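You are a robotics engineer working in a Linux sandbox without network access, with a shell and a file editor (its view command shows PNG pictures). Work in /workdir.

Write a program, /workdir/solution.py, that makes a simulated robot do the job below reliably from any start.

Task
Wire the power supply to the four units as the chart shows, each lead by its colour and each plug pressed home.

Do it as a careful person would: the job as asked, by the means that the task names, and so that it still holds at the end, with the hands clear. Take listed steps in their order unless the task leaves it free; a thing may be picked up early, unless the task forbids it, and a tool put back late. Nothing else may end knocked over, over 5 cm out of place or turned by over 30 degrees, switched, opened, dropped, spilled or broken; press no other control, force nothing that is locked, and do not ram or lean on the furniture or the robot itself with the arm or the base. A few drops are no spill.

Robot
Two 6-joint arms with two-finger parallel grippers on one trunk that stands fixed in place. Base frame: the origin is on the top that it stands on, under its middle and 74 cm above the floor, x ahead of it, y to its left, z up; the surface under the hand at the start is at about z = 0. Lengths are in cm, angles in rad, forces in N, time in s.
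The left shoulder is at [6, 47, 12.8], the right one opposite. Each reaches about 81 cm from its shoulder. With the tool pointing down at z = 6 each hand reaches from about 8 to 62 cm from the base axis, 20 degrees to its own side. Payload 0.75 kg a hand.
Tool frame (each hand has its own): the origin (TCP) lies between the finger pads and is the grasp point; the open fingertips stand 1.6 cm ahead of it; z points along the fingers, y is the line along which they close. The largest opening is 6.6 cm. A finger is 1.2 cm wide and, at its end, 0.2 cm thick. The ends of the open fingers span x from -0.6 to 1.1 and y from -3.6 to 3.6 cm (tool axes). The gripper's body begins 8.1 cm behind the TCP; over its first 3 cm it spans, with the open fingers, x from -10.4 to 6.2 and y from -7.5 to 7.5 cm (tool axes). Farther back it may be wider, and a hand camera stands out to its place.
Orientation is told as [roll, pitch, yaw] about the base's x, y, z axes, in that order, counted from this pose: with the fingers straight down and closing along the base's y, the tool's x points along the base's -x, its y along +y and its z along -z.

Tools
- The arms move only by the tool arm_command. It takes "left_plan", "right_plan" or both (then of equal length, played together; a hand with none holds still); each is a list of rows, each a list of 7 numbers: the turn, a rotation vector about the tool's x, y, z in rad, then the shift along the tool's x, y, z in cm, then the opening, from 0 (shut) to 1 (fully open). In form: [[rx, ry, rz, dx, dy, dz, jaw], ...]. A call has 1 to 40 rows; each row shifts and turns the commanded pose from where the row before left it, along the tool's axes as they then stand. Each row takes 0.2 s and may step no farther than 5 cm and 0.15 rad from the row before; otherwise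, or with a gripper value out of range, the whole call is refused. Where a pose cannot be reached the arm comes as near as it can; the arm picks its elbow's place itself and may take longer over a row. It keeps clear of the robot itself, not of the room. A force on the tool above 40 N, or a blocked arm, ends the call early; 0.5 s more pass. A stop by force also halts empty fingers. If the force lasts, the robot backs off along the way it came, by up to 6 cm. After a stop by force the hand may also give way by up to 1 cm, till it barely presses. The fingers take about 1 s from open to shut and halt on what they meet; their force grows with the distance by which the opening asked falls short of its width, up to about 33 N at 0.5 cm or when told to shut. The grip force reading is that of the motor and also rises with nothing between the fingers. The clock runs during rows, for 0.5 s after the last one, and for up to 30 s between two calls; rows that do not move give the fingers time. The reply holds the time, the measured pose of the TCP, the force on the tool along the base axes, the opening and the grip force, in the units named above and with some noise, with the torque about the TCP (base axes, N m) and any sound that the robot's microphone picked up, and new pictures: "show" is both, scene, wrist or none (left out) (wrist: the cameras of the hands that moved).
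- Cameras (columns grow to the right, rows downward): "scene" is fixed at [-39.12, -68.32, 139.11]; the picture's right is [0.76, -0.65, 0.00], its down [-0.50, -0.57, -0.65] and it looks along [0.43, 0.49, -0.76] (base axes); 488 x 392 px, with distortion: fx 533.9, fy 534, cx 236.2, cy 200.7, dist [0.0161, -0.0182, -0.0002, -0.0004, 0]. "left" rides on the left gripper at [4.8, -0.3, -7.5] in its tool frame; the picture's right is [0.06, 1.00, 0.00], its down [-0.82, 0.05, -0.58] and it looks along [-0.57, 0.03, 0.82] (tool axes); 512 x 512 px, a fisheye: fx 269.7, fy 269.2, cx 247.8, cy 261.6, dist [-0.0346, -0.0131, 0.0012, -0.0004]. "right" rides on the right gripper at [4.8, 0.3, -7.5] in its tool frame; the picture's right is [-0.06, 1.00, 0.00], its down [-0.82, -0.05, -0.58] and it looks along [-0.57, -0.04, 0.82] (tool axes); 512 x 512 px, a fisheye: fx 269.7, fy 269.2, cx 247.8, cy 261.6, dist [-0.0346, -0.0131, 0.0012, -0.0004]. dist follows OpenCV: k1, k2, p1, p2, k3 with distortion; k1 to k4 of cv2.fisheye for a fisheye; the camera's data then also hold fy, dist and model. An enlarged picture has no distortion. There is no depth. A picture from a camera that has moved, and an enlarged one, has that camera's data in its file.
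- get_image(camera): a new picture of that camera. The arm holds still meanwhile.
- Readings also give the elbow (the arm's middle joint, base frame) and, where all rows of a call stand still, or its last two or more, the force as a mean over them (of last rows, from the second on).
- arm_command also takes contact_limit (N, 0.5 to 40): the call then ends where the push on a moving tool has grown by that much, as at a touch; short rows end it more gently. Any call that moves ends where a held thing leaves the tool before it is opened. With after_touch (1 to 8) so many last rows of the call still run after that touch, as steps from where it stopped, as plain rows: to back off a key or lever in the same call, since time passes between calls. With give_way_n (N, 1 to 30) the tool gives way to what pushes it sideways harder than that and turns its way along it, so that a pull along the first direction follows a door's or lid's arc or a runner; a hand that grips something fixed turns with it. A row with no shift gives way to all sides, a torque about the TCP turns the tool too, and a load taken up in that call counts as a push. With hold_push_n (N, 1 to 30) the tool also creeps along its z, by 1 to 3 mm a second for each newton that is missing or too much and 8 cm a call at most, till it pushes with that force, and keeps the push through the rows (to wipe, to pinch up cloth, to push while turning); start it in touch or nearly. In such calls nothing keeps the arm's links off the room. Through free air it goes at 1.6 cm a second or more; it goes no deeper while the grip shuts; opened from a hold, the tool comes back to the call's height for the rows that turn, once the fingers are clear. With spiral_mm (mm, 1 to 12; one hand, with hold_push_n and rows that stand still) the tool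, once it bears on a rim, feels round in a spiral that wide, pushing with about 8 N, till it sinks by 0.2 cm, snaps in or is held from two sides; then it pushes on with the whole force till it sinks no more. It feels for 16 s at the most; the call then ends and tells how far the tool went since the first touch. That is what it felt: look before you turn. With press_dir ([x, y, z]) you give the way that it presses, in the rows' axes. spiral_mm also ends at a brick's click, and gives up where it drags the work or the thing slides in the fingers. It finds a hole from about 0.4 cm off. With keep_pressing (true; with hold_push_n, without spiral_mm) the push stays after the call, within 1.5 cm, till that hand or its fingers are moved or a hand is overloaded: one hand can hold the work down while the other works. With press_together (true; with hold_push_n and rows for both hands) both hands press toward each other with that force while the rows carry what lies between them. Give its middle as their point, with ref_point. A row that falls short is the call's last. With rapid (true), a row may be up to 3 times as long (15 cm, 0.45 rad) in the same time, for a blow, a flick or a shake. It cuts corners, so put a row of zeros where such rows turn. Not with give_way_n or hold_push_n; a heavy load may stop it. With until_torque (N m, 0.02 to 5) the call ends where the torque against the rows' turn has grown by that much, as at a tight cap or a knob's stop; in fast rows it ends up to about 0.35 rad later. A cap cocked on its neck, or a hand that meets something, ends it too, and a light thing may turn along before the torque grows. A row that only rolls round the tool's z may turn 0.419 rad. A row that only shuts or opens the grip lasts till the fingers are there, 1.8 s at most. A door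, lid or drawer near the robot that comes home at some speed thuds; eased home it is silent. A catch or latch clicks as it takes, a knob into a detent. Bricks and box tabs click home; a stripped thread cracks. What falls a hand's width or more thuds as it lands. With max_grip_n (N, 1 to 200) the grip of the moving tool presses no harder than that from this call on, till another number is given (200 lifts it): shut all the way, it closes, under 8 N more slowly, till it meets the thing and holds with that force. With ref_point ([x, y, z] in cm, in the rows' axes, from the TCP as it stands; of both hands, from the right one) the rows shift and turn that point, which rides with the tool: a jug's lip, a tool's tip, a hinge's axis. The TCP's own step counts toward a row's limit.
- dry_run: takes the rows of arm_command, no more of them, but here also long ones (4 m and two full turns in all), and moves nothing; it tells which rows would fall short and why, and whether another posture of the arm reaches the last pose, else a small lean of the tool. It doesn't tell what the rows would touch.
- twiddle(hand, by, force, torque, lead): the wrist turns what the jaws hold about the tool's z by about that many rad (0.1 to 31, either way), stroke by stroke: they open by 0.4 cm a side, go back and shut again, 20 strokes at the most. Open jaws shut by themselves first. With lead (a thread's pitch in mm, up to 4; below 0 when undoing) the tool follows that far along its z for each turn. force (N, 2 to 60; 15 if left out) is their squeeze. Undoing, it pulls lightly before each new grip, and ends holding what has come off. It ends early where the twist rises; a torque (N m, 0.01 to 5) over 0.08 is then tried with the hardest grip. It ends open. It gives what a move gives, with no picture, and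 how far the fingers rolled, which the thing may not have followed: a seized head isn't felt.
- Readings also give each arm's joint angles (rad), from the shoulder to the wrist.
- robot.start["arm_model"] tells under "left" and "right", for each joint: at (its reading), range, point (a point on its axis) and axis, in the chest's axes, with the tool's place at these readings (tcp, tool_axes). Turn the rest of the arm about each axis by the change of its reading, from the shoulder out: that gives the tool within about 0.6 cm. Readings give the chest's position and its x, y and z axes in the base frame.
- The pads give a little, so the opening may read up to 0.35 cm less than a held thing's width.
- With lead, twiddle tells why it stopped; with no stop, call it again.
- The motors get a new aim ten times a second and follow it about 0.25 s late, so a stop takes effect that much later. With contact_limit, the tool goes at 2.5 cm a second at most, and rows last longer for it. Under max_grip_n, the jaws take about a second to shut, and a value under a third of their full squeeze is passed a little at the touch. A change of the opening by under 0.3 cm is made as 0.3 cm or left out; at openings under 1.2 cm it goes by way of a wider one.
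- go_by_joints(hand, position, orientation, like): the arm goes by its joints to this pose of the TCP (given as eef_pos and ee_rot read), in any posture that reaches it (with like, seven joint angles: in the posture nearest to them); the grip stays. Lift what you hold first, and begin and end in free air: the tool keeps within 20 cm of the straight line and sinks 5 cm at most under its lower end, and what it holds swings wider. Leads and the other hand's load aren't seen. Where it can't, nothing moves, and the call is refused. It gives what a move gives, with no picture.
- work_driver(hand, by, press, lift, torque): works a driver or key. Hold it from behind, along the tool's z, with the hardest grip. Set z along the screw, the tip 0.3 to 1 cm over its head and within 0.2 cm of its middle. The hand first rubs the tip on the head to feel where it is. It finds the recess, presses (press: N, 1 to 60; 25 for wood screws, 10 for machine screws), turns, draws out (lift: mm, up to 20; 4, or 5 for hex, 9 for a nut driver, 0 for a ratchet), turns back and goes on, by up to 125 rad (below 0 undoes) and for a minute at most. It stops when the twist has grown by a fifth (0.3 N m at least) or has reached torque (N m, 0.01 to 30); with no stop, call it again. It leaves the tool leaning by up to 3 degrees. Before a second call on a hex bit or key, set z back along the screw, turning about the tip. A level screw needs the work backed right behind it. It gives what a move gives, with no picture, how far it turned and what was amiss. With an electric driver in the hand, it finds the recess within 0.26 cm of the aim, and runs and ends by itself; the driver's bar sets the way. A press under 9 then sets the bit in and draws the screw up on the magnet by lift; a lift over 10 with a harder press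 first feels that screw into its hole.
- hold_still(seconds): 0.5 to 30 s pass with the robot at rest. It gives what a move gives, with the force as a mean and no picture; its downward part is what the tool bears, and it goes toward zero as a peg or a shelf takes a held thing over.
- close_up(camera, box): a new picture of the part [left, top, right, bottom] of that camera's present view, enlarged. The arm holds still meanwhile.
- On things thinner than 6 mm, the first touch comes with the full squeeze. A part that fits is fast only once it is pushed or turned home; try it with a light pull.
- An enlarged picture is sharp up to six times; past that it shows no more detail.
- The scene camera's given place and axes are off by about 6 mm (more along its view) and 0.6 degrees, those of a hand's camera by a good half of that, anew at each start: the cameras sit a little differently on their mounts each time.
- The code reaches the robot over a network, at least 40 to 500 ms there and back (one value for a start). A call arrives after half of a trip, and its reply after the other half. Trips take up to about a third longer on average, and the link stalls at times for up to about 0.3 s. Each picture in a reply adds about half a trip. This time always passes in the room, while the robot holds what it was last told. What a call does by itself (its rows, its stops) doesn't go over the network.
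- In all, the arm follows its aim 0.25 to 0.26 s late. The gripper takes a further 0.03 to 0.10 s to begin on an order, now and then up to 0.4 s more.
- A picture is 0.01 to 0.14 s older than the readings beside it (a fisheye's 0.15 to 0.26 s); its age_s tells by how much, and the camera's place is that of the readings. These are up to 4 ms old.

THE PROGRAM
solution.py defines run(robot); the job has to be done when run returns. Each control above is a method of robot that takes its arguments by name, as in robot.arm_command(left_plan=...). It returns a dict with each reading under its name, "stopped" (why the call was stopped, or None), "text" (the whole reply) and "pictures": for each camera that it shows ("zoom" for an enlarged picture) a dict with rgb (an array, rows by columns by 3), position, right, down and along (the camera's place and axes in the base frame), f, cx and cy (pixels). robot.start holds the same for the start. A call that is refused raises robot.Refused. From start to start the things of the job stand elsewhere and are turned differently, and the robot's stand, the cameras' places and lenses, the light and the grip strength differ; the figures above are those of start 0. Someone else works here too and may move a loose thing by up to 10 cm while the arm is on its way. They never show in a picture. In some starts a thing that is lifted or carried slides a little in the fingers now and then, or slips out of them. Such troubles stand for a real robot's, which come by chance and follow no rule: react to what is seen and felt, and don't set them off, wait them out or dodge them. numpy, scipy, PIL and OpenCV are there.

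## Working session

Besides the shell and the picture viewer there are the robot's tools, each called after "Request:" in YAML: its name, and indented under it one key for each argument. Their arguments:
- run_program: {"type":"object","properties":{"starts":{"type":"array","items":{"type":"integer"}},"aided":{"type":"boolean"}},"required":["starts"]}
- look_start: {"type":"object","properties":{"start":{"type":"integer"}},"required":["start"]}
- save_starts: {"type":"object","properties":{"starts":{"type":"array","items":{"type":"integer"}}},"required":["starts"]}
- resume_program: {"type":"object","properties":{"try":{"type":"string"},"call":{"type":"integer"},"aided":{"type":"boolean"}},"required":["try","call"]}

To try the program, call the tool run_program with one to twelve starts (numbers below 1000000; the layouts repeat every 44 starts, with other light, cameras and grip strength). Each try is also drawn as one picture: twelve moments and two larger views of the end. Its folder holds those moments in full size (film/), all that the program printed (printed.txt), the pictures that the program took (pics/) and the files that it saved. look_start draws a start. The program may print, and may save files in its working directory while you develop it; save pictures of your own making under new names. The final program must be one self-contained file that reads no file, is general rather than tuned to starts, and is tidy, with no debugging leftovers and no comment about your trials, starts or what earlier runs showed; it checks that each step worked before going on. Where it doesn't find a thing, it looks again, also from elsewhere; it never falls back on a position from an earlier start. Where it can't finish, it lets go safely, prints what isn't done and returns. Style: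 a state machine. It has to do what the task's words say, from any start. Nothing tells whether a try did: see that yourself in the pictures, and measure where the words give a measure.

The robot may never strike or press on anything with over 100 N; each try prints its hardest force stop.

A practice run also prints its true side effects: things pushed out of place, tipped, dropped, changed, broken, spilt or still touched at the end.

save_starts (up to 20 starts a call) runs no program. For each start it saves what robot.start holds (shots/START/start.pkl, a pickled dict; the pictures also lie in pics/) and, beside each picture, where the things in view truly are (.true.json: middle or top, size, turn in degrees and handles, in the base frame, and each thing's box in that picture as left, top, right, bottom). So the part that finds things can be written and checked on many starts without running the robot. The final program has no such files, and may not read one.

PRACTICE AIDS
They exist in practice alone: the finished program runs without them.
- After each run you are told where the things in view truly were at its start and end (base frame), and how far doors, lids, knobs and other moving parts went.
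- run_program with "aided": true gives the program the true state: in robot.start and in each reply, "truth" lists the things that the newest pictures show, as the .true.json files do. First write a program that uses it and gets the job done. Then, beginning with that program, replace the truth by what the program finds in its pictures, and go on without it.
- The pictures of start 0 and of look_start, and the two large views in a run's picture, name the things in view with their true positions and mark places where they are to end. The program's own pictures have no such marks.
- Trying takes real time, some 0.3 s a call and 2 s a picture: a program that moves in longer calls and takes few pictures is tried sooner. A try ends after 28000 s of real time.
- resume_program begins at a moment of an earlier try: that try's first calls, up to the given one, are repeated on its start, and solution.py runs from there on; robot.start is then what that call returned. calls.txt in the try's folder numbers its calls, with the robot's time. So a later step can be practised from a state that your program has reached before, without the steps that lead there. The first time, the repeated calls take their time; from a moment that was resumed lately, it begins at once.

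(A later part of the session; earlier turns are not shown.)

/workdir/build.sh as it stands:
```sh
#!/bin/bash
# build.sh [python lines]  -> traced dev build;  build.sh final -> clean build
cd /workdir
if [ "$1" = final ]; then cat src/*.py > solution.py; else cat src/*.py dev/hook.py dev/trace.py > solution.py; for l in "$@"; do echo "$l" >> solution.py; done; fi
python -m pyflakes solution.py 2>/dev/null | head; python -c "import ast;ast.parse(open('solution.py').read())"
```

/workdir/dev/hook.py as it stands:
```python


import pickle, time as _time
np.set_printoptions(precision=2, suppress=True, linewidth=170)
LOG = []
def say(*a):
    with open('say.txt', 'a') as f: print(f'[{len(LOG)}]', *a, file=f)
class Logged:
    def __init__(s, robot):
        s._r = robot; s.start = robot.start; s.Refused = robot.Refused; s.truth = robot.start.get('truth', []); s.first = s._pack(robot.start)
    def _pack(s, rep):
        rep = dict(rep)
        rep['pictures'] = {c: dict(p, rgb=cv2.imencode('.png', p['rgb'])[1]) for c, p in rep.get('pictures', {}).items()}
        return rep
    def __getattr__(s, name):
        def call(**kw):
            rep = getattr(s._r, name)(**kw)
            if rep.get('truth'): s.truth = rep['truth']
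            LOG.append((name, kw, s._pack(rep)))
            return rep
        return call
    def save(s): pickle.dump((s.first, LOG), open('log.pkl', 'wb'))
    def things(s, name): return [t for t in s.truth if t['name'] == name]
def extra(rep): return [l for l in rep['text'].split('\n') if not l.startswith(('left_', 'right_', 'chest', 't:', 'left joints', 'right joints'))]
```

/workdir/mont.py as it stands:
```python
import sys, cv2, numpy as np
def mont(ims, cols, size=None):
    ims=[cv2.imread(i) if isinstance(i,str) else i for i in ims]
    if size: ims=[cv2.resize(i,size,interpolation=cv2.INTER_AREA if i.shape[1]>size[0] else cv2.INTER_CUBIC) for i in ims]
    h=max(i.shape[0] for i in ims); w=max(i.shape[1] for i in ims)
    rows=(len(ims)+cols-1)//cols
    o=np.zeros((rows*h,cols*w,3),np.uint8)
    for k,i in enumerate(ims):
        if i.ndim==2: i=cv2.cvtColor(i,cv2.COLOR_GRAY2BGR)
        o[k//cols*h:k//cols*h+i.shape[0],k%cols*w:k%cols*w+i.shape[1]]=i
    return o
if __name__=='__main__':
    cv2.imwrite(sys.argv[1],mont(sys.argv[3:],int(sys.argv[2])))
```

```bash
cd /workdir && cat dev/load.py dev/t_why.py; cat dev/brief.sh; cat dev/homes.py
```

```text
import glob,pickle,sys,json,time
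sys.path.insert(0,'/workdir')
exec(compile(''.join(open(f).read() for f in sorted(glob.glob('/workdir/src/*.py'))),'/workdir/tmp/all.py','exec'))
open('/workdir/tmp/all.py','w').write(''.join(open(f).read() for f in sorted(glob.glob('/workdir/src/*.py'))))
from mont import mont
np.set_printoptions(precision=2,suppress=True,linewidth=170)
def read_pose(r,h): return Pose(Rotation.from_euler('xyz',r[h+'_ee_rot']).as_matrix()@FINGERS_DOWN,r[h+'_eef_pos'])
def truth(rep,name): return [t for t in rep.get('truth',[]) if t['name']==name]
def base_pose(t): return Pose(turn(UP*rad(t['yaw'])),[*t['centre'][:2],0])
def load_run(f):
    d=pickle.load(open(f'/workdir/runs/{f}/log.pkl','rb'))
    def unpack(r):
        r=dict(r); r['pictures']={c:dict(p,rgb=cv2.imdecode(p['rgb'],1) if p['rgb'].ndim<3 else p['rgb']) for c,p in r.get('pictures',{}).items()}; return r
    if isinstance(d,tuple): return unpack(d[0]),[(n,kw,unpack(r)) for n,kw,r in d[1]]
    return unpack(d[0][1]),[(t,{},unpack(r)) for t,r in d[1:]]
class Fake:
    def __init__(s,start): s.start=start
def draw_plug(view,plug,im=None,colour=None):
    im=view.rgb[...,::-1].copy() if im is None else im
    if colour: im[np.abs(view.colour_depth(colour))<.5]=(255,0,255)
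    pts,_,tr=plug_outline(plug.centre[None],plug.axis[None],view.pose.p)
    for p,t,s in zip(view.pixels(pts[0]),tr[0],view.shows(pts[0])): cv2.circle(im,tuple(np.round(p*16).astype(int).tolist()),20,(0,255,0) if t and s else (0,0,255),-1,cv2.LINE_AA,4)
    for a in (PIN_TIP,RELIEF_END): cv2.circle(im,tuple(np.round(view.pixels(plug.at(a))*16).astype(int).tolist()),30,(255,255,0),-1,cv2.LINE_AA,4)
    return im
def replay_views(f,cell,side='left',learn=True):
    """views of a logged run: list of (index, view, truth, tool)"""
    first,log=load_run(f); out=[]; a=cell.arms[side]; last=None
    for i,(n,kw,r) in enumerate(log):
        if side+'_eef_pos' in r: cell.reply=r
        for c,p in r['pictures'].items():
            if c==side:
                v=cell._hand_view(a,p); v.marks=cell._sight_base(a,v); last=v
            elif c=='zoom' and kw.get('camera')==side:
                v=View(p,cell.calibration.mount(side),a.opening(),last.light); v.pose=last.pose; v.marks=last.marks
            else: continue
            out.append((i+1,v,r.get('truth',[]),a.tool()))
    return out
_RUNS={}
def at_calls(run,idx):
    """cell as calibrated before these calls, and their views"""
    if run not in _RUNS: _RUNS[run]=(pickle.load(open(f'/workdir/runs/{run}/log.pkl','rb')),pickle.load(open(f'/workdir/runs/{run}/snaps.pkl','rb')))
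    (first,log),snaps=_RUNS[run]
    un=lambda r:dict(r,pictures={c:dict(p,rgb=cv2.imdecode(p['rgb'],1)) for c,p in r['pictures'].items()})
    cell=Cell(Fake(un(first))); s=([s for s in snaps if s['calls']<=idx[0]] or snaps[:1])[-1]
    cell.calibration.x,cell.calibration.cov=s['x'].copy(),s['cov'].copy(); cell.room.chart=Pose(*s['chart']); cell.room.seated.update(s['seated'])
    for c,v in s['loose'].items(): cell.room.loose[c]=[Plug(*p) for p in v]
    views=[]
    for i in idx:
        r=un(log[i-1][2]); cell.reply=next(x[2] for x in log[i-1::-1] if 'left_eef_pos' in x[2])
        (c,p),=r['pictures'].items(); a=cell.arms[c]; v=cell._hand_view(a,p); v.marks=cell._sight_base(a,v); views.append(v)
    return cell,views,r.get('truth',[])
def finds(run):
    """(colour, [look call indices]) of each look_round in find_plugs"""
    import re; out=[]; state=None; cur=[]
    for l in open(f'/workdir/runs/{run}/say.txt'):
        m=re.match(r'\[(\d+)\] (.*)',l)
        if not m: continue
        if m[2].startswith('== '): state=m[2].split()[1:3]; cur=[]
        elif m[2].startswith('look') and state[0]=='find_plugs': cur.append(int(m[1]))
        elif m[2].startswith('  note') and cur: out.append((state[1],cur)); cur=[]
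    return out
# t_why.py run colour call call : plans from these views
exec(open('/workdir/dev/load.py').read())
run,colour=sys.argv[1:3]
cell,views,tr=at_calls(run,list(map(int,sys.argv[3:])))
room=cell.room
wiring=_RUNS[run][1][0]['wiring']
found=PlugFinder(views,colour,cell.calibration.base()).search(lambda q: room.to_chart(np.linspace([v.pose.p for v in views],q,30)).min()>.4)
found=[p for p in found if all(norm(p.centre-room.home(n).centre)>2 for n in room.seated)]
room.loose[colour]=found[:sum(n not in room.seated for n in wiring[colour])]
print({SOCKET_NAMES[n]:room.socket(n) for n in wiring[colour]},[(p.centre,round(np.degrees(heading_of(p.axis)))) for p in room.loose[colour]])
T=Tactics(room,colour,wiring[colour])
for kind,plans in (('direct',T.direct_plans()),('pivot',T.pivoting_plans()),('relay',T.relay_plans())):
    for p in sorted(plans,key=by_cost)[:3]:
        print(kind,round(p.cost,1),p.side,round(np.degrees(p.grasp.angle)),'g',round(p.grasp.cost,1),SOCKET_NAMES[p.socket] if p.spot is None else (p.spot.centre,round(np.degrees(heading_of(p.spot.axis)))))
#!/bin/bash
# brief trace of a run
grep -E "plan (left|right)|SETBACK|landing|landed|== regrip|== verify|Error|Trace|raised|base (up|down)|snaps|snag|HEARD (pop|thud|rip)|== inspect" /workdir/runs/$1/say.txt | sed -e "s/'stops so far[^']*',\? \?//" -e "s/snaps.*wall/wall/" -e 's/  */ /g' -e 's/hand out of reach, approached as far as the arm can//' -e 's/(the readings are from after the stop); the commanded pose is now the//' -e 's/landed \[([^)]*)\]/landed/' | cut -c1-${2:-150}
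# python dev/homes.py runs... : last known true state of each plug
import sys,pickle,glob
import numpy as np
for pat in sys.argv[1:]:
  for d in sorted(glob.glob(f'/workdir/runs/{pat}*')):
    try: first,log=pickle.load(open(d+'/log.pkl','rb'))
    except Exception as e: print(d,e); continue
    last={}
    for n,kw,r in log:
        for t in r.get('truth',[]):
            if 'plug' in t['name']: last[t['name'],tuple(np.round(np.array(t['centre'][:2])/1.5))]=t
    r=[x[2] for x in log if x[2].get('truth')][-1]
    ts=[t for t in r['truth'] if 'plug' in t['name']]
    print(d.split('/')[-1],' | '.join(f"{t['name'][:3]} {t['centre'][2]} t{t.get('tilt',0)}" for t in ts))
print(ts[0]); print([t['name'] for t in r['truth']])
```

```bash
cd /workdir && ./build.sh && tail -5 solution.py && cp -r src tmp/src_047
```

```text
    except Halt: pass
    except Exception:
        import traceback; say(traceback.format_exc()); raise
    finally:
        robot.save(); pickle.dump(SNAPS, open('snaps.pkl', 'wb')); say('snaps', [(s['calls'], len(s['seated'])) for s in SNAPS], f'wall {_time.time()-T0:.0f}')
```

Request:
run_program:
  starts: [64,65,66,67,68,69,72,73,88,91,92,93]
  aided: true

```text
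start 64: the program ran to its end; ended at 729 s after 482 calls; force stops 0; side effects: none; picture: runs/047_start64/film.png
truly, at the start (base frame, cm): red lead middle [24.7, -1.3, 0.3]; red plug middle [16.2, 1.9, 0.7], turned 82.0 degrees; red plug middle [15.6, -2.2, 0.7], turned 82.0 degrees; blue lead middle [40.7, 39.3, 0.4]; blue plug middle [32.0, 42.1, 0.6], turned 84.0 degrees; blue plug middle [31.7, 38.0, 0.7], turned 87.0 degrees; yellow lead middle [37.3, 34.6, 0.3]; yellow plug middle [28.8, 31.3, 0.7], turned 125.0 degrees; yellow plug middle [31.2, 27.8, 0.7], turned 125.0 degrees; green lead middle [37.4, -20.1, 0.3]; green plug middle [29.3, -15.7, 0.7], turned 75.0 degrees; green plug middle [28.3, -19.8, 0.7], turned 75.0 degrees; machine base middle [32.2, 9.8, 2.3], turned -92.0 degrees; wiring chart middle [58.0, 5.6, 13.3], turned -89.0 degrees; new temperature probe middle [28.9, -35.6, 2.8], turned -92.0 degrees; probe holder middle [28.9, -35.6, 1.2], turned -92.0 degrees
truly, at the end (base frame, cm): red lead middle [30.3, 12.8, 8.0]; red plug middle [27.9, 6.3, 6.0], turned -142.0 degrees; red plug middle [37.6, 19.2, 6.0], turned -2.0 degrees; blue lead middle [35.8, 18.4, 12.0]; blue plug middle [28.3, 19.6, 6.0], turned -25.0 degrees; blue plug middle [37.5, 12.7, 6.0], turned 123.0 degrees; yellow lead middle [29.0, 3.6, 10.9]; yellow plug middle [27.7, -0.2, 6.0], turned -56.0 degrees; yellow plug middle [37.2, 6.1, 6.0], turned 13.0 degrees; green lead middle [34.5, 7.7, 11.1]; green plug middle [37.0, -0.5, 6.0], turned -140.0 degrees; green plug middle [28.1, 13.0, 6.0], turned 178.0 degrees; head cover middle [26.1, -55.7, 6.7], turned -92.0 degrees; new temperature probe middle [28.9, -35.6, 2.8], turned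 -92.0 degrees; probe holder middle [28.9, -35.6, 1.2], turned -92.0 degrees; steamer head leaflet middle [57.9, -57.3, 13.3], turned -92.0 degrees

start 65: the program ran to its end; ended at 606 s after 451 calls; force stops 0; side effects: none; picture: runs/047_start65/film.png
truly, at the start (base frame, cm): red lead middle [32.2, -7.3, 0.5]; red plug middle [23.4, -4.8, 0.6], turned 87.0 degrees; red plug middle [23.2, -9.2, 0.7], turned 90.0 degrees; blue lead middle [34.2, 43.4, 0.3]; blue plug middle [26.6, 48.6, 0.7], turned 69.0 degrees; blue plug middle [25.1, 44.7, 0.7], turned 69.0 degrees; yellow lead middle [39.2, 33.4, 0.3]; yellow plug middle [30.2, 34.8, 0.7], turned 95.0 degrees; yellow plug middle [30.5, 30.6, 0.7], turned 95.0 degrees; green lead middle [23.8, -10.2, 0.3]; green plug middle [14.7, -10.3, 0.7], turned 105.0 degrees; green plug middle [15.7, -14.4, 0.7], turned 104.0 degrees; machine base middle [32.2, 12.7, 2.3], turned -89.0 degrees; wiring chart middle [57.9, 16.2, 13.3], turned -88.0 degrees; new temperature probe middle [31.4, -32.8, 2.8], turned -89.0 degrees; probe holder middle [31.4, -32.8, 1.2], turned -89.0 degrees
truly, at the end (base frame, cm): red lead middle [31.8, 16.3, 12.4]; red plug middle [28.0, 9.3, 6.0], turned 100.0 degrees; red plug middle [37.2, 22.7, 6.0], turned 117.0 degrees; blue lead middle [36.1, 19.5, 9.8]; blue plug middle [37.3, 16.1, 6.0], turned -73.0 degrees; blue plug middle [27.8, 22.6, 6.0], turned 102.0 degrees; yellow lead middle [36.2, 3.5, 10.2]; yellow plug middle [28.2, 2.8, 6.0], turned -67.0 degrees; yellow plug middle [37.4, 9.5, 6.0], turned 0.0 degrees; green lead middle [33.9, 9.9, 8.5]; green plug middle [27.9, 15.9, 6.0], turned -49.0 degrees; green plug middle [37.5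, 2.8, 6.0], turned -139.0 degrees; head cover middle [29.7, -53.0, 6.7], turned -89.0 degrees; new temperature probe middle [31.4, -32.8, 2.8], turned -89.0 degrees; probe holder middle [31.4, -32.8, 1.2], turned -89.0 degrees; steamer head leaflet middle [61.5, -52.8, 13.3], turned -89.0 degrees

start 66: the program ran to its end; ended at 825 s after 667 calls; force stops 1, the hardest at 40 N; side effects: none; picture: runs/047_start66/film.png
truly, at the start (base frame, cm): red lead middle [20.7, -8.4, 0.3]; red plug middle [12.0, -5.6, 0.7], turned 85.0 degrees; red plug middle [11.7, -9.8, 0.7], turned 85.0 degrees; blue lead middle [16.4, 27.0, 0.3]; blue plug middle [7.5, 29.1, 0.7], turned 91.0 degrees; blue plug middle [7.5, 24.9, 0.7], turned 91.0 degrees; yellow lead middle [41.1, 30.9, 0.3]; yellow plug middle [32.6, 34.2, 0.7], turned 82.0 degrees; yellow plug middle [32.0, 30.1, 0.7], turned 82.0 degrees; green lead middle [34.6, -14.2, 0.3]; green plug middle [25.5, -14.8, 0.7], turned 107.0 degrees; green plug middle [26.7, -18.8, 0.7], turned 107.0 degrees; machine base middle [29.0, 11.0, 2.3], turned -87.0 degrees; wiring chart middle [54.3, 11.1, 13.3], turned -96.0 degrees; new temperature probe middle [29.6, -34.5, 2.8], turned -87.0 degrees; probe holder middle [29.6, -34.5, 1.2], turned -87.0 degrees
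truly, at the end (base frame, cm): red lead middle [28.5, 14.8, 12.6]; red plug middle [33.8, 21.1, 6.0], turned -147.0 degrees; red plug middle [25.0, 7.5, 6.0], turned -61.0 degrees; blue lead middle [31.1, 16.0, 7.9]; blue plug middle [34.1, 14.4, 6.2], turned -129.0 degrees; blue plug middle [24.4, 20.7, 6.0], turned 107.0 degrees; yellow lead middle [31.9, 2.8, 10.4]; yellow plug middle [34.4, 7.9, 6.0], turned -161.0 degrees; yellow plug middle [25.4, 0.9, 6.0], turned -79.0 degrees; green lead middle [32.1, 10.6, 10.2]; green plug middle [24.7, 14.1, 6.0], turned 134.0 degrees; green plug middle [34.7, 1.4, 6.0], turned -140.0 degrees; head cover middle [28.5, -54.8, 6.7], turned -87.0 degrees; new temperature probe middle [29.6, -34.5, 2.8], turned -87.0 degrees; probe holder middle [29.6, -34.5, 1.2], turned -87.0 degrees; steamer head leaflet middle [60.4, -53.7, 13.3], turned -87.0 degrees
PICK: the blue plug lies too close to something
REGRIP: the plug in socket B is not to be seen
PRESS: the right arm was stopped
Not done: socket B has no plug that is seen to be home.

start 67: the program ran to its end; ended at 606 s after 420 calls; force stops 0; side effects: none; picture: runs/047_start67/film.png
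truly, at the start (base frame, cm): red lead middle [24.0, 3.7, 0.3]; red plug middle [15.7, 7.5, 0.7], turned 78.0 degrees; red plug middle [14.9, 3.4, 0.7], turned 78.0 degrees; blue lead middle [39.2, 44.6, 0.3]; blue plug middle [32.0, 50.3, 0.7], turned 65.0 degrees; blue plug middle [30.2, 46.5, 0.7], turned 65.0 degrees; yellow lead middle [31.2, 34.8, 0.3]; yellow plug middle [22.5, 37.7, 0.7], turned 85.0 degrees; yellow plug middle [22.2, 33.5, 0.7], turned 85.0 degrees; green lead middle [22.9, -15.9, 0.3]; green plug middle [16.8, -9.0, 0.7], turned 55.0 degrees; green plug middle [14.4, -12.5, 0.7], turned 55.0 degrees; machine base middle [35.9, 14.0, 2.3], turned -94.0 degrees; new temperature probe middle [31.6, -31.3, 2.8], turned -94.0 degrees; probe holder middle [31.6, -31.3, 1.2], turned -94.0 degrees; wiring chart middle [61.6, 17.2, 13.3], turned -86.0 degrees
truly, at the end (base frame, cm): red lead middle [35.5, 17.7, 8.7]; red plug middle [42.0, 23.4, 6.0], turned -148.0 degrees; red plug middle [31.7, 10.8, 6.0], turned -84.0 degrees; blue lead middle [39.3, 21.8, 13.2]; blue plug middle [32.7, 24.0, 6.0], turned -20.0 degrees; blue plug middle [41.6, 16.8, 6.0], turned 125.0 degrees; yellow lead middle [32.6, 9.3, 10.0]; yellow plug middle [31.3, 4.2, 6.0], turned -70.0 degrees; yellow plug middle [41.1, 10.2, 6.0], turned 2.0 degrees; green lead middle [38.4, 12.0, 11.0]; green plug middle [40.7, 3.6, 6.0], turned -143.0 degrees; green plug middle [32.2, 17.4, 6.0], turned 166.0 degrees; head cover middle [28.3, -51.3, 6.7], turned -94.0 degrees; new temperature probe middle [31.6, -31.3, 2.8], turned -94.0 degrees; probe holder middle [31.6, -31.3, 1.2], turned -94.0 degrees; steamer head leaflet middle [60.1, -53.7, 13.3], turned -94.0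 degrees

start 68: the program ran to its end; ended at 792 s after 624 calls; force stops 1, the hardest at 40 N; side effects: none; picture: runs/047_start68/film.png
truly, at the start (base frame, cm): red lead middle [46.8, -6.8, 0.3]; red plug middle [39.5, -1.2, 0.7], turned 66.0 degrees; red plug middle [37.8, -5.0, 0.7], turned 66.0 degrees; blue lead middle [29.4, 50.7, 0.3]; blue plug middle [20.3, 50.0, 0.7], turned 108.0 degrees; blue plug middle [21.6, 46.0, 0.7], turned 108.0 degrees; yellow lead middle [26.7, 34.3, 0.3]; yellow plug middle [18.3, 38.0, 0.7], turned 80.0 degrees; yellow plug middle [17.6, 33.9, 0.7], turned 80.0 degrees; green lead middle [47.8, -15.9, 0.3]; green plug middle [39.4, -12.2, 0.7], turned 80.0 degrees; green plug middle [38.6, -16.3, 0.7], turned 80.0 degrees; head cover middle [31.2, -49.3, 6.7], turned -89.0 degrees; new temperature probe middle [33.0, -29.1, 2.8], turned -89.0 degrees; steamer head leaflet middle [63.1, -49.3, 13.3], turned -89.0 degrees; probe holder middle [33.0, -29.1, 1.2], turned -89.0 degrees
truly, at the end (base frame, cm): red lead middle [35.6, 19.2, 12.6]; red plug middle [39.2, 26.3, 6.0], turned -148.0 degrees; red plug middle [29.9, 13.1, 6.0], turned -78.0 degrees; blue lead middle [37.0, 22.7, 12.0]; blue plug middle [39.3, 19.8, 6.0], turned -71.0 degrees; blue plug middle [29.8, 26.3, 6.0], turned 100.0 degrees; yellow lead middle [37.6, 7.3, 7.9]; yellow plug middle [30.0, 6.5, 6.0], turned -56.0 degrees; yellow plug middle [39.4, 13.2, 6.0], turned -9.0 degrees; green lead middle [35.8, 14.3, 8.8]; green plug middle [29.9, 19.7, 6.0], turned -57.0 degrees; green plug middle [39.4, 6.6, 6.0], turned -143.0 degrees; head cover middle [31.2, -49.3, 6.7], turned -89.0 degrees; new temperature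 probe middle [33.0, -29.1, 2.8], turned -89.0 degrees; probe holder middle [33.0, -29.1, 1.2], turned -89.0 degrees; machine base middle [34.1, 16.4, 2.3], turned -89.0 degrees
CARRY: the yellow plug cannot be seated as it is held
INSERT: the green plug has turned too far in the fingers
PRESS: the right arm was stopped

start 69: the program ran to its end; ended at 1152 s after 980 calls; force stops 1, the hardest at 40 N; side effects: none; picture: runs/047_start69/film.png
truly, at the start (base frame, cm): red lead middle [26.3, 3.7, 0.3]; red plug middle [17.5, 6.2, 0.7], turned 87.0 degrees; red plug middle [17.3, 2.0, 0.7], turned 87.0 degrees; blue lead middle [46.6, 48.7, 0.3]; blue plug middle [37.5, 49.4, 0.7], turned 99.0 degrees; blue plug middle [38.2, 45.2, 0.7], turned 99.0 degrees; yellow lead middle [43.2, 29.0, 0.3]; yellow plug middle [36.7, 35.2, 0.7], turned 55.0 degrees; yellow plug middle [34.3, 31.7, 0.7], turned 55.0 degrees; green lead middle [33.9, -4.0, 0.3]; green plug middle [25.2, -6.8, 0.7], turned 121.0 degrees; green plug middle [27.3, -10.4, 0.7], turned 121.0 degrees; machine base middle [35.4, 12.6, 2.3], turned -86.0 degrees; new temperature probe middle [37.1, -32.9, 2.8], turned -86.0 degrees; wiring chart middle [60.4, 9.3, 13.3], turned -90.0 degrees; probe holder middle [37.1, -32.9, 1.2], turned -86.0 degrees
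truly, at the end (base frame, cm): red lead middle [35.2, 15.9, 7.7]; red plug middle [39.8, 22.7, 6.0], turned -112.0 degrees; red plug middle [31.5, 8.9, 6.0], turned -61.0 degrees; blue lead middle [37.0, 17.3, 7.6]; blue plug middle [30.5, 22.1, 6.0], turned -31.0 degrees; blue plug middle [40.4, 16.2, 6.0], turned 142.0 degrees; yellow lead middle [32.7, 7.9, 9.2]; yellow plug middle [32.0, 2.3, 6.0], turned -66.0 degrees; yellow plug middle [40.8, 9.6, 6.0], turned 19.0 degrees; green lead middle [36.1, 9.6, 13.6]; green plug middle [31.0, 15.5, 6.0], turned 112.0 degrees; green plug middle [41.3, 3.0, 6.1], turned -166.0 degrees; head cover middle [36.5, -53.2, 6.7], turned -86.0 degrees; new temperature probe middle [37.1, -32.9, 2.8], turned -86.0 degrees; probe holder middle [37.1, -32.9, 1.2], turned -86.0 degrees; machine base middle [35.4, 12.5, 2.3], turned -86.0 degrees
INSERT: the green plug does not go into socket BRUSH
PICK: the green plug lies too close to something
PICK: the green plug keeps moving away
PINCH_CORD: the fingers did not close on the green cord alone
PRESS: the right arm was stopped

start 72: the program ran to its end; ended at 1162 s after 622 calls; force stops 1, the hardest at 40 N; side effects: none; picture: runs/047_start72/film.png
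truly, at the start (base frame, cm): red lead middle [28.6, -6.1, 0.3]; red plug middle [21.2, -0.8, 0.7], turned 67.0 degrees; red plug middle [19.6, -4.6, 0.7], turned 67.0 degrees; blue lead middle [53.3, 40.8, 0.3]; blue plug middle [47.2, 47.7, 0.7], turned 55.0 degrees; blue plug middle [44.9, 44.2, 0.7], turned 55.0 degrees; yellow lead middle [42.9, 38.3, 0.3]; yellow plug middle [34.0, 36.5, 0.7], turned 115.0 degrees; yellow plug middle [35.7, 32.7, 0.7], turned 115.0 degrees; green lead middle [41.6, -18.2, 0.3]; green plug middle [32.6, -16.9, 0.7], turned 95.0 degrees; green plug middle [32.9, -21.1, 0.7], turned 95.0 degrees; machine base middle [37.7, 13.2, 2.3], turned -96.0 degrees; wiring chart middle [59.6, 5.1, 13.3], turned -99.0 degrees; new temperature probe middle [31.6, -31.9, 2.8], turned -96.0 degrees; probe holder middle [31.6, -31.9, 1.2], turned -96.0 degrees
truly, at the end (base frame, cm): red lead middle [34.4, 14.1, 9.1]; red plug middle [35.1, 11.4, 6.0], turned 92.0 degrees; red plug middle [40.9, 20.7, 3.3], turned 21.0 degrees; blue lead middle [41.7, 19.0, 8.8]; blue plug middle [45.9, 15.5, 6.0], turned -28.0 degrees; blue plug middle [38.5, 24.2, 6.0], turned 84.0 degrees; yellow lead middle [36.3, 9.3, 10.9]; yellow plug middle [44.2, 9.1, 6.0], turned -92.0 degrees; yellow plug middle [33.4, 5.2, 6.1], turned -63.0 degrees; green lead middle [38.3, 10.4, 12.7]; green plug middle [42.5, 2.7, 6.0], turned 69.0 degrees; green plug middle [36.8, 17.8, 6.0], turned -179.0 degrees; head cover middle [27.5, -51.8, 6.7], turned -96.0 degrees; new temperature probe middle [31.6, -31.9, 2.8], turned -96.0 degrees; probe holder middle [31.6, -31.9, 1.2], turned -96.0 degrees; steamer head leaflet middle [59.2, -55.4, 13.3], turned -96.0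 degrees
PRESS: the right arm was stopped
PLAN_TUG: the red plug is not where it was
PLAN_TUG: the red plug is not where it was
PLAN_TUG: the red plug is not where it was
PLAN_TUG: the red plug is not where it was
PLAN_TUG: the red plug is not where it was
PLAN_TUG: the red plug is not where it was
PLAN_TUG: the red plug is not where it was
PLAN_TUG: the red plug is not where it was
PLAN_TUG: the red plug is not where it was
PLAN_TUG: the red plug is not where it was
PLAN_TUG: the red plug is not where it was
PLAN_TUG: the red plug is not where it was
PLAN_TUG: the red plug is not where it was
PLAN_TUG: the red plug is not where it was
PLAN_TUG: the red plug is not where it was
PLAN_TUG: the red plug is not where it was
PLAN_TUG: the red plug is not where it was
PLAN_TUG: the red plug is not where it was
PLAN_TUG: the red plug is not where it was
PLAN_TUG: the red plug is not where it was
PLAN_TUG: the red plug is not where it was
Not done: socket A has no plug that is seen to be home.

start 73: the program ran to its end; ended at 939 s after 543 calls; force stops 0; side effects: none; picture: runs/047_start73/film.png
truly, at the start (base frame, cm): red lead middle [27.0, -9.3, 0.3]; red plug middle [18.1, -7.3, 0.7], turned 91.0 degrees; red plug middle [18.2, -11.5, 0.7], turned 91.0 degrees; blue lead middle [24.4, 34.5, 0.3]; blue plug middle [17.2, 40.1, 0.7], turned 66.0 degrees; blue plug middle [15.5, 36.3, 0.7], turned 66.0 degrees; yellow lead middle [24.4, 21.1, 0.3]; yellow plug middle [15.7, 24.1, 0.7], turned 84.0 degrees; yellow plug middle [15.4, 20.0, 0.7], turned 85.0 degrees; green lead middle [35.4, -26.4, 0.3]; green plug middle [29.1, -19.7, 0.7], turned 56.0 degrees; green plug middle [26.8, -23.2, 0.7], turned 56.0 degrees; wiring chart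 middle [56.1, 25.6, 13.3], turned -83.0 degrees; machine base middle [32.9, 12.5, 2.3], turned -87.0 degrees; new temperature probe middle [33.8, -33.0, 2.8], turned -87.0 degrees; probe holder middle [33.8, -33.0, 1.2], turned -87.0 degrees
truly, at the end (base frame, cm): red lead middle [30.4, 17.6, 9.8]; red plug middle [29.0, 10.0, 6.0], turned -54.0 degrees; red plug middle [38.0, 23.5, 6.0], turned 46.0 degrees; blue lead middle [32.8, 20.3, 7.6]; blue plug middle [38.2, 16.9, 6.0], turned -86.0 degrees; blue plug middle [28.6, 23.1, 6.0], turned -63.0 degrees; yellow lead middle [36.2, 4.3, 10.4]; yellow plug middle [29.2, 3.4, 6.0], turned -60.0 degrees; yellow plug middle [38.4, 10.3, 6.0], turned 16.0 degrees; green lead middle [34.8, 10.9, 9.1]; green plug middle [28.8, 16.6, 6.0], turned -49.0 degrees; green plug middle [38.6, 3.7, 6.0], turned -138.0 degrees; head cover middle [32.8, -53.3, 6.7], turned -87.0 degrees; new temperature probe middle [33.8, -33.0, 2.8], turned -87.0 degrees; probe holder middle [33.8, -33.0, 1.2], turned -87.0 degrees; wiring chart middle [56.1, 25.6, 13.3], turned -83.0 degrees
CARRY: the blue plug cannot be seated as it is held

start 88: the program ran to its end; ended at 605 s after 434 calls; force stops 0; side effects: none; picture: runs/047_start88/film.png
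truly, at the start (base frame, cm): red lead middle [23.8, -3.0, 0.3]; red plug middle [15.3, 0.2, 0.7], turned 83.0 degrees; red plug middle [14.7, -4.0, 0.7], turned 83.0 degrees; blue lead middle [23.9, 32.6, 0.4]; blue plug middle [15.9, 37.9, 0.7], turned 68.0 degrees; blue plug middle [15.3, 33.8, 0.7], turned 67.0 degrees; yellow lead middle [25.4, 27.7, 0.4]; yellow plug middle [16.4, 27.5, 0.6], turned 105.0 degrees; yellow plug middle [17.3, 23.6, 0.6], turned 103.0 degrees; green lead middle [44.6, -19.1, 0.3]; green plug middle [35.4, -18.9, 0.7], turned 102.0 degrees; green plug middle [36.3, -23.0, 0.7], turned 102.0 degrees; machine base middle [32.8, 13.7, 2.3], turned -90.0 degrees; new temperature probe middle [31.6, -31.8, 2.8], turned -90.0 degrees; wiring chart middle [59.2, 21.9, 13.3], turned -89.0 degrees; probe holder middle [31.6, -31.8, 1.2], turned -90.0 degrees
truly, at the end (base frame, cm): red lead middle [35.3, 15.8, 12.3]; red plug middle [28.7, 10.4, 6.0], turned 48.0 degrees; red plug middle [37.9, 23.7, 6.0], turned -35.0 degrees; blue lead middle [32.1, 17.2, 11.7]; blue plug middle [38.0, 17.1, 6.0], turned -81.0 degrees; blue plug middle [28.5, 23.6, 6.0], turned 106.0 degrees; yellow lead middle [35.9, 6.5, 9.0]; yellow plug middle [38.0, 10.5, 6.0], turned -168.0 degrees; yellow plug middle [28.8, 3.8, 6.0], turned -69.0 degrees; green lead middle [35.6, 12.5, 12.2]; green plug middle [38.2, 4.0, 6.1], turned -156.0 degrees; green plug middle [28.6, 17.0, 6.0], turned -50.0 degrees; head cover middle [29.8, -52.0, 6.7], turned -90.0 degrees; new temperature probe middle [31.6, -31.8, 2.8], turned -90.0 degrees; probe holder middle [31.6, -31.8, 1.2], turned -90.0 degrees; steamer head leaflet middle [61.7, -52.1, 13.3], turned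 -90.0 degrees

start 91: the program ran to its end; ended at 635 s after 452 calls; force stops 0; side effects: none; picture: runs/047_start91/film.png
truly, at the start (base frame, cm): red lead middle [28.4, 6.7, 0.3]; red plug middle [19.4, 7.8, 0.7], turned 96.0 degrees; red plug middle [19.8, 3.6, 0.7], turned 96.0 degrees; blue lead middle [32.3, 46.7, 0.3]; blue plug middle [24.0, 43.0, 0.7], turned 127.0 degrees; blue plug middle [26.5, 39.7, 0.7], turned 127.0 degrees; yellow lead middle [24.5, 26.6, 0.3]; yellow plug middle [15.7, 24.1, 0.7], turned 119.0 degrees; yellow plug middle [17.8, 20.5, 0.7], turned 119.0 degrees; green lead middle [32.6, -8.4, 0.3]; green plug middle [23.6, -6.9, 0.7], turned 94.0 degrees; green plug middle [23.8, -11.1, 0.7], turned 94.0 degrees; machine base middle [37.1, 12.5, 2.3], turned -90.0 degrees; wiring chart middle [60.5, 19.7, 13.3], turned -87.0 degrees; new temperature probe middle [35.3, -33.0, 2.8], turned -90.0 degrees; probe holder middle [35.3, -33.0, 1.2], turned -90.0 degrees
truly, at the end (base frame, cm): red lead middle [35.1, 16.6, 12.8]; red plug middle [32.9, 9.3, 6.0], turned -63.0 degrees; red plug middle [42.3, 22.4, 6.0], turned -17.0 degrees; blue lead middle [40.4, 21.8, 8.4]; blue plug middle [33.0, 22.5, 6.0], turned -56.0 degrees; blue plug middle [42.3, 15.8, 6.0], turned 133.0 degrees; yellow lead middle [40.2, 3.9, 10.6]; yellow plug middle [32.9, 2.7, 6.0], turned -32.0 degrees; yellow plug middle [42.3, 9.2, 6.0], turned 40.0 degrees; green lead middle [39.7, 10.9, 12.9]; green plug middle [33.0, 15.8, 6.0], turned 69.0 degrees; green plug middle [42.2, 2.6, 6.0], turned -162.0 degrees; head cover middle [33.1, -53.2, 6.7], turned -90.0 degrees; new temperature probe middle [35.3, -33.0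, 2.8], turned -90.0 degrees; probe holder middle [35.3, -33.0, 1.2], turned -90.0 degrees; scrap tray middle [26.5, -73.9, 1.1], turned -90.0 degrees

start 92: the program ran to its end; ended at 629 s after 389 calls; force stops 0; side effects: none; picture: runs/047_start92/film.png
truly, at the start (base frame, cm): red lead middle [42.4, -10.6, 0.3]; red plug middle [35.5, -7.6, 0.7], turned 74.0 degrees; red plug middle [34.3, -11.6, 0.7], turned 74.0 degrees; blue lead middle [43.1, 35.3, 0.3]; blue plug middle [36.7, 41.7, 0.7], turned 59.0 degrees; blue plug middle [34.5, 38.2, 0.7], turned 59.0 degrees; yellow lead middle [25.6, 28.7, 0.3]; yellow plug middle [17.0, 25.6, 0.7], turned 123.0 degrees; yellow plug middle [19.3, 22.1, 0.7], turned 123.0 degrees; green lead middle [35.0, -15.2, 0.3]; green plug middle [25.8, -13.2, 0.7], turned 106.0 degrees; green plug middle [27.0, -17.2, 0.7], turned 106.0 degrees; machine base middle [32.9, 11.1, 2.3], turned -92.0 degrees; wiring chart middle [56.0, 6.9, 13.3], turned -92.0 degrees; new temperature probe middle [29.6, -34.3, 2.8], turned -92.0 degrees; probe holder middle [29.6, -34.3, 1.2], turned -92.0 degrees
truly, at the end (base frame, cm): red lead middle [33.8, 15.7, 12.0]; red plug middle [38.4, 20.8, 6.0], turned 160.0 degrees; red plug middle [28.6, 8.0, 6.0], turned -78.0 degrees; blue lead middle [34.9, 19.9, 7.9]; blue plug middle [29.1, 21.2, 6.0], turned 88.0 degrees; blue plug middle [38.2, 14.2, 6.0], turned 14.0 degrees; yellow lead middle [35.9, 4.0, 7.7]; yellow plug middle [28.3, 1.4, 6.0], turned -30.0 degrees; yellow plug middle [37.9, 7.6, 6.0], turned -125.0 degrees; green lead middle [35.3, 7.7, 9.8]; green plug middle [37.7, 1.0, 6.0], turned -157.0 degrees; green plug middle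 [28.8, 14.6, 6.0], turned 108.0 degrees; head cover middle [26.8, -54.4, 6.7], turned -92.0 degrees; new temperature probe middle [29.6, -34.3, 2.8], turned -92.0 degrees; probe holder middle [29.6, -34.3, 1.2], turned -92.0 degrees; steamer head leaflet middle [58.6, -56.0, 13.3], turned -92.0 degrees

start 93: the program ran to its end; ended at 908 s after 694 calls; force stops 1, the hardest at 40 N; side effects: none; picture: runs/047_start93/film.png
truly, at the start (base frame, cm): red lead middle [25.1, -0.5, 0.3]; red plug middle [16.0, 0.1, 0.7], turned 99.0 degrees; red plug middle [16.7, -4.1, 0.7], turned 99.0 degrees; blue lead middle [32.4, 45.5, 0.3]; blue plug middle [23.3, 46.5, 0.7], turned 98.0 degrees; blue plug middle [23.9, 42.3, 0.7], turned 98.0 degrees; yellow lead middle [37.6, 33.2, 0.3]; yellow plug middle [28.8, 35.5, 0.7], turned 89.0 degrees; yellow plug middle [28.7, 31.3, 0.7], turned 89.0 degrees; green lead middle [38.9, -16.1, 0.3]; green plug middle [29.8, -15.2, 0.7], turned 98.0 degrees; green plug middle [30.3, -19.4, 0.7], turned 98.0 degrees; machine base middle [33.9, 13.6, 2.3], turned -89.0 degrees; wiring chart middle [57.4, 7.6, 13.3], turned -89.0 degrees; new temperature probe middle [33.0, -31.9, 2.8], turned -89.0 degrees; probe holder middle [33.0, -31.9, 1.2], turned -89.0 degrees
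truly, at the end (base frame, cm): red lead middle [30.2, 17.7, 8.4]; red plug middle [29.8, 10.2, 6.0], turned -47.0 degrees; red plug middle [39.0, 23.4, 6.0], turned -9.0 degrees; blue lead middle [34.2, 18.4, 7.8]; blue plug middle [39.2, 16.9, 6.0], turned 19.0 degrees; blue plug middle [29.7, 23.3, 6.0], turned -26.0 degrees; yellow lead middle [31.2, 9.4, 9.8]; yellow plug middle [30.0, 3.6, 6.0], turned -73.0 degrees; yellow plug middle [39.3, 10.3, 6.0], turned 11.0 degrees; green lead middle [34.8, 11.6, 13.4]; green plug middle [29.7, 16.8, 6.0], turned -148.0 degrees; green plug middle [39.4, 3.7, 6.0], turned -158.0 degrees; head cover middle [31.2, -52.1, 6.7], turned -89.0 degrees; new temperature probe middle [33.0, -31.9, 2.8], turned -89.0 degrees; probe holder middle [33.0, -31.9, 1.2], turned -89.0 degrees; steamer head leaflet middle [63.1, -52.0, 13.3], turned -89.0 degrees
CARRY: the blue plug cannot be seated as it is held
PRESS: the left arm was stopped
```

```bash
cd /workdir && dev/brief.sh 047_start72 170 | head -60; cat dev/zline.py; cat dev/span.sh
```

```text
[34] plan left 52 cost 6.5 yellow [35.82 32.5 0.8 ] HEATER 
[48] landing [16.62 9.33 0.64] cs -140 bearing 160
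[49] landed TRUE [18.6, 4.1, 1.1] y-121 t65 [32.6, 3.8, 10.0] y-49 t2
[70] plan left 58 cost 5.3 yellow [18.91 3.54 0.84] C 
[109] plan left 64 cost 8.7 blue [45.01 43.88 0.75] PUMP 
[126] landing [45.62 36.2 0.64] cs 10 bearing 50
[127] landed TRUE [44.3, 35.7, 2.0] y20 t33 [34.8, 23.4, 10.0] y100 t2
[149] plan left 52 cost 2.8 blue [44.67 34.86 1.57] B 
[184] plan right 52 cost 16.4 green [ 32.88 -21.37 0.82] BRUSH 
[204] landing [17.28 19.59 0.64] cs 100 bearing 170
[205] landed TRUE [18.5, 18.5, 1.1] y95 t65 [33.8, 16.6, 10.5] y-172 t1
[225] snag [-0.15 -0.32 12. ] [34.11 12.39 15.1 ] [5.2 6.8 1.8]
[226] snag [-8. 0. -2.] [33.75 12.23 14.15] [-12.1 -15.8 -2.4]
[227] snag [0. 0. 6.] [33.21 12.26 15.52] [ 5.7 8.2 -0.2]
[228] snag [-8. 0. -2.] [32.95 12.15 14.89] [-11.1 -15.6 -4.6]
[229] snag [-0.35 -0.77 6. ] [32.63 11.52 15.28] [4.2 6.2 1.3]
[230] snag [-5.66 5.66 -2. ] [30.92 13.57 14.61] [ 6.9 12. 1.9]
[231] snag [-0.8 -1.94 6. ] [30.95 12.79 14.76] [-10.6 -18. -4.2]
[233] snag [-1.41 -4.23 6. ] [27.5 17.61 12.23] [-10.6 -21.5 -3.9]
[234] snag [-0. -8. -2.] [27.22 17.31 11.54] [-11.9 -21.3 -3.3]
[235] snag [-1.09 -3.31 6. ] [27.07 17.01 11.04] [-2.4 -5. 1.4]
[236] snag [-0. -8. -2.] [27.08 16.71 10.44] [ -9.9 -20.3 -1.2]
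[237] snag [-0.85 -2.58 6. ] [26.94 16.45 10.15] [ -9.2 -17.6 -0.2]
[244] plan left 52 cost 8.1 green [18.82 18.44 0.87] D 
[282] plan right 52 cost 17.0 red [19.66 -4.86 0.55] (array([ 7.79, -10.87, 0.64]), -150) 
[304] plan right 58 cost 17.1 red [19.59 1.31 0.77] LAMP 
[318] landing [33.26 -6.93 0.64] cs 10 bearing -90
[319] landed TRUE [33.0, 10.0, 9.2] y101 t2 [32.7, -4.6, 1.5] y145 t54
[340] plan left 70 cost 13.1 red [32.95 -4.81 1.11] (array([15.89, 14.74, 0.64]), -120) A 
[384] == inspect red t=670 wall=1961
[405] !! SETBACK plan_tug the red plug is not where it was []
[415] !! SETBACK plan_tug the red plug is not where it was []
[437] !! SETBACK plan_tug the red plug is not where it was []
[447] !! SETBACK plan_tug the red plug is not where it was []
[457] !! SETBACK plan_tug the red plug is not where it was []
[467] !! SETBACK plan_tug the red plug is not where it was []
[477] !! SETBACK plan_tug the red plug is not where it was []
[487] !! SETBACK plan_tug the red plug is not where it was []
[497] !! SETBACK plan_tug the red plug is not where it was []
[507] !! SETBACK plan_tug the red plug is not where it was []
[517] !! SETBACK plan_tug the red plug is not where it was []
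[527] !! SETBACK plan_tug the red plug is not where it was []
[537] !! SETBACK plan_tug the red plug is not where it was []
[547] !! SETBACK plan_tug the red plug is not where it was []
[557] !! SETBACK plan_tug the red plug is not where it was []
[567] !! SETBACK plan_tug the red plug is not where it was []
[577] !! SETBACK plan_tug the red plug is not where it was []
[587] !! SETBACK plan_tug the red plug is not where it was []
[597] !! SETBACK plan_tug the red plug is not where it was []
[607] !! SETBACK plan_tug the red plug is not where it was []
[617] !! SETBACK plan_tug the red plug is not where it was []
[617] == verify red t=1147 wall=2728
[621] == verify red t=1155 wall=2741
[622] wall 2749
# zline.py run colour : changes of the true heights of standing plugs
import pickle,sys
first,log=pickle.load(open(f'/workdir/runs/{sys.argv[1]}/log.pkl','rb')); last={}
for i,(n,kw,r) in enumerate(log):
    for t in r.get('truth',[]):
        if t['name']==sys.argv[2]+' plug' and 5.8<t['centre'][2]<6.6 and t['tilt']<15:
            k=round(t['centre'][0]/4),round(t['centre'][1]/4); v=(t['centre'][2],t.get('foot_top_z'))
            if last.get(k)!=v: print(i+1,t['centre'],t['tilt'],t.get('foot_top_z')); last[k]=v
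#!/bin/bash
# span.sh RUN first last [width]
awk -v a=$2 -v b=$3 '{n=substr($1,2,length($1)-2)+0; if (n>=a && n<=b) print}' /workdir/runs/$1/say.txt | sed -e "s/'stops so far[^']*',\? \?//" -e 's/  */ /g' | cut -c1-${4:-210}
```

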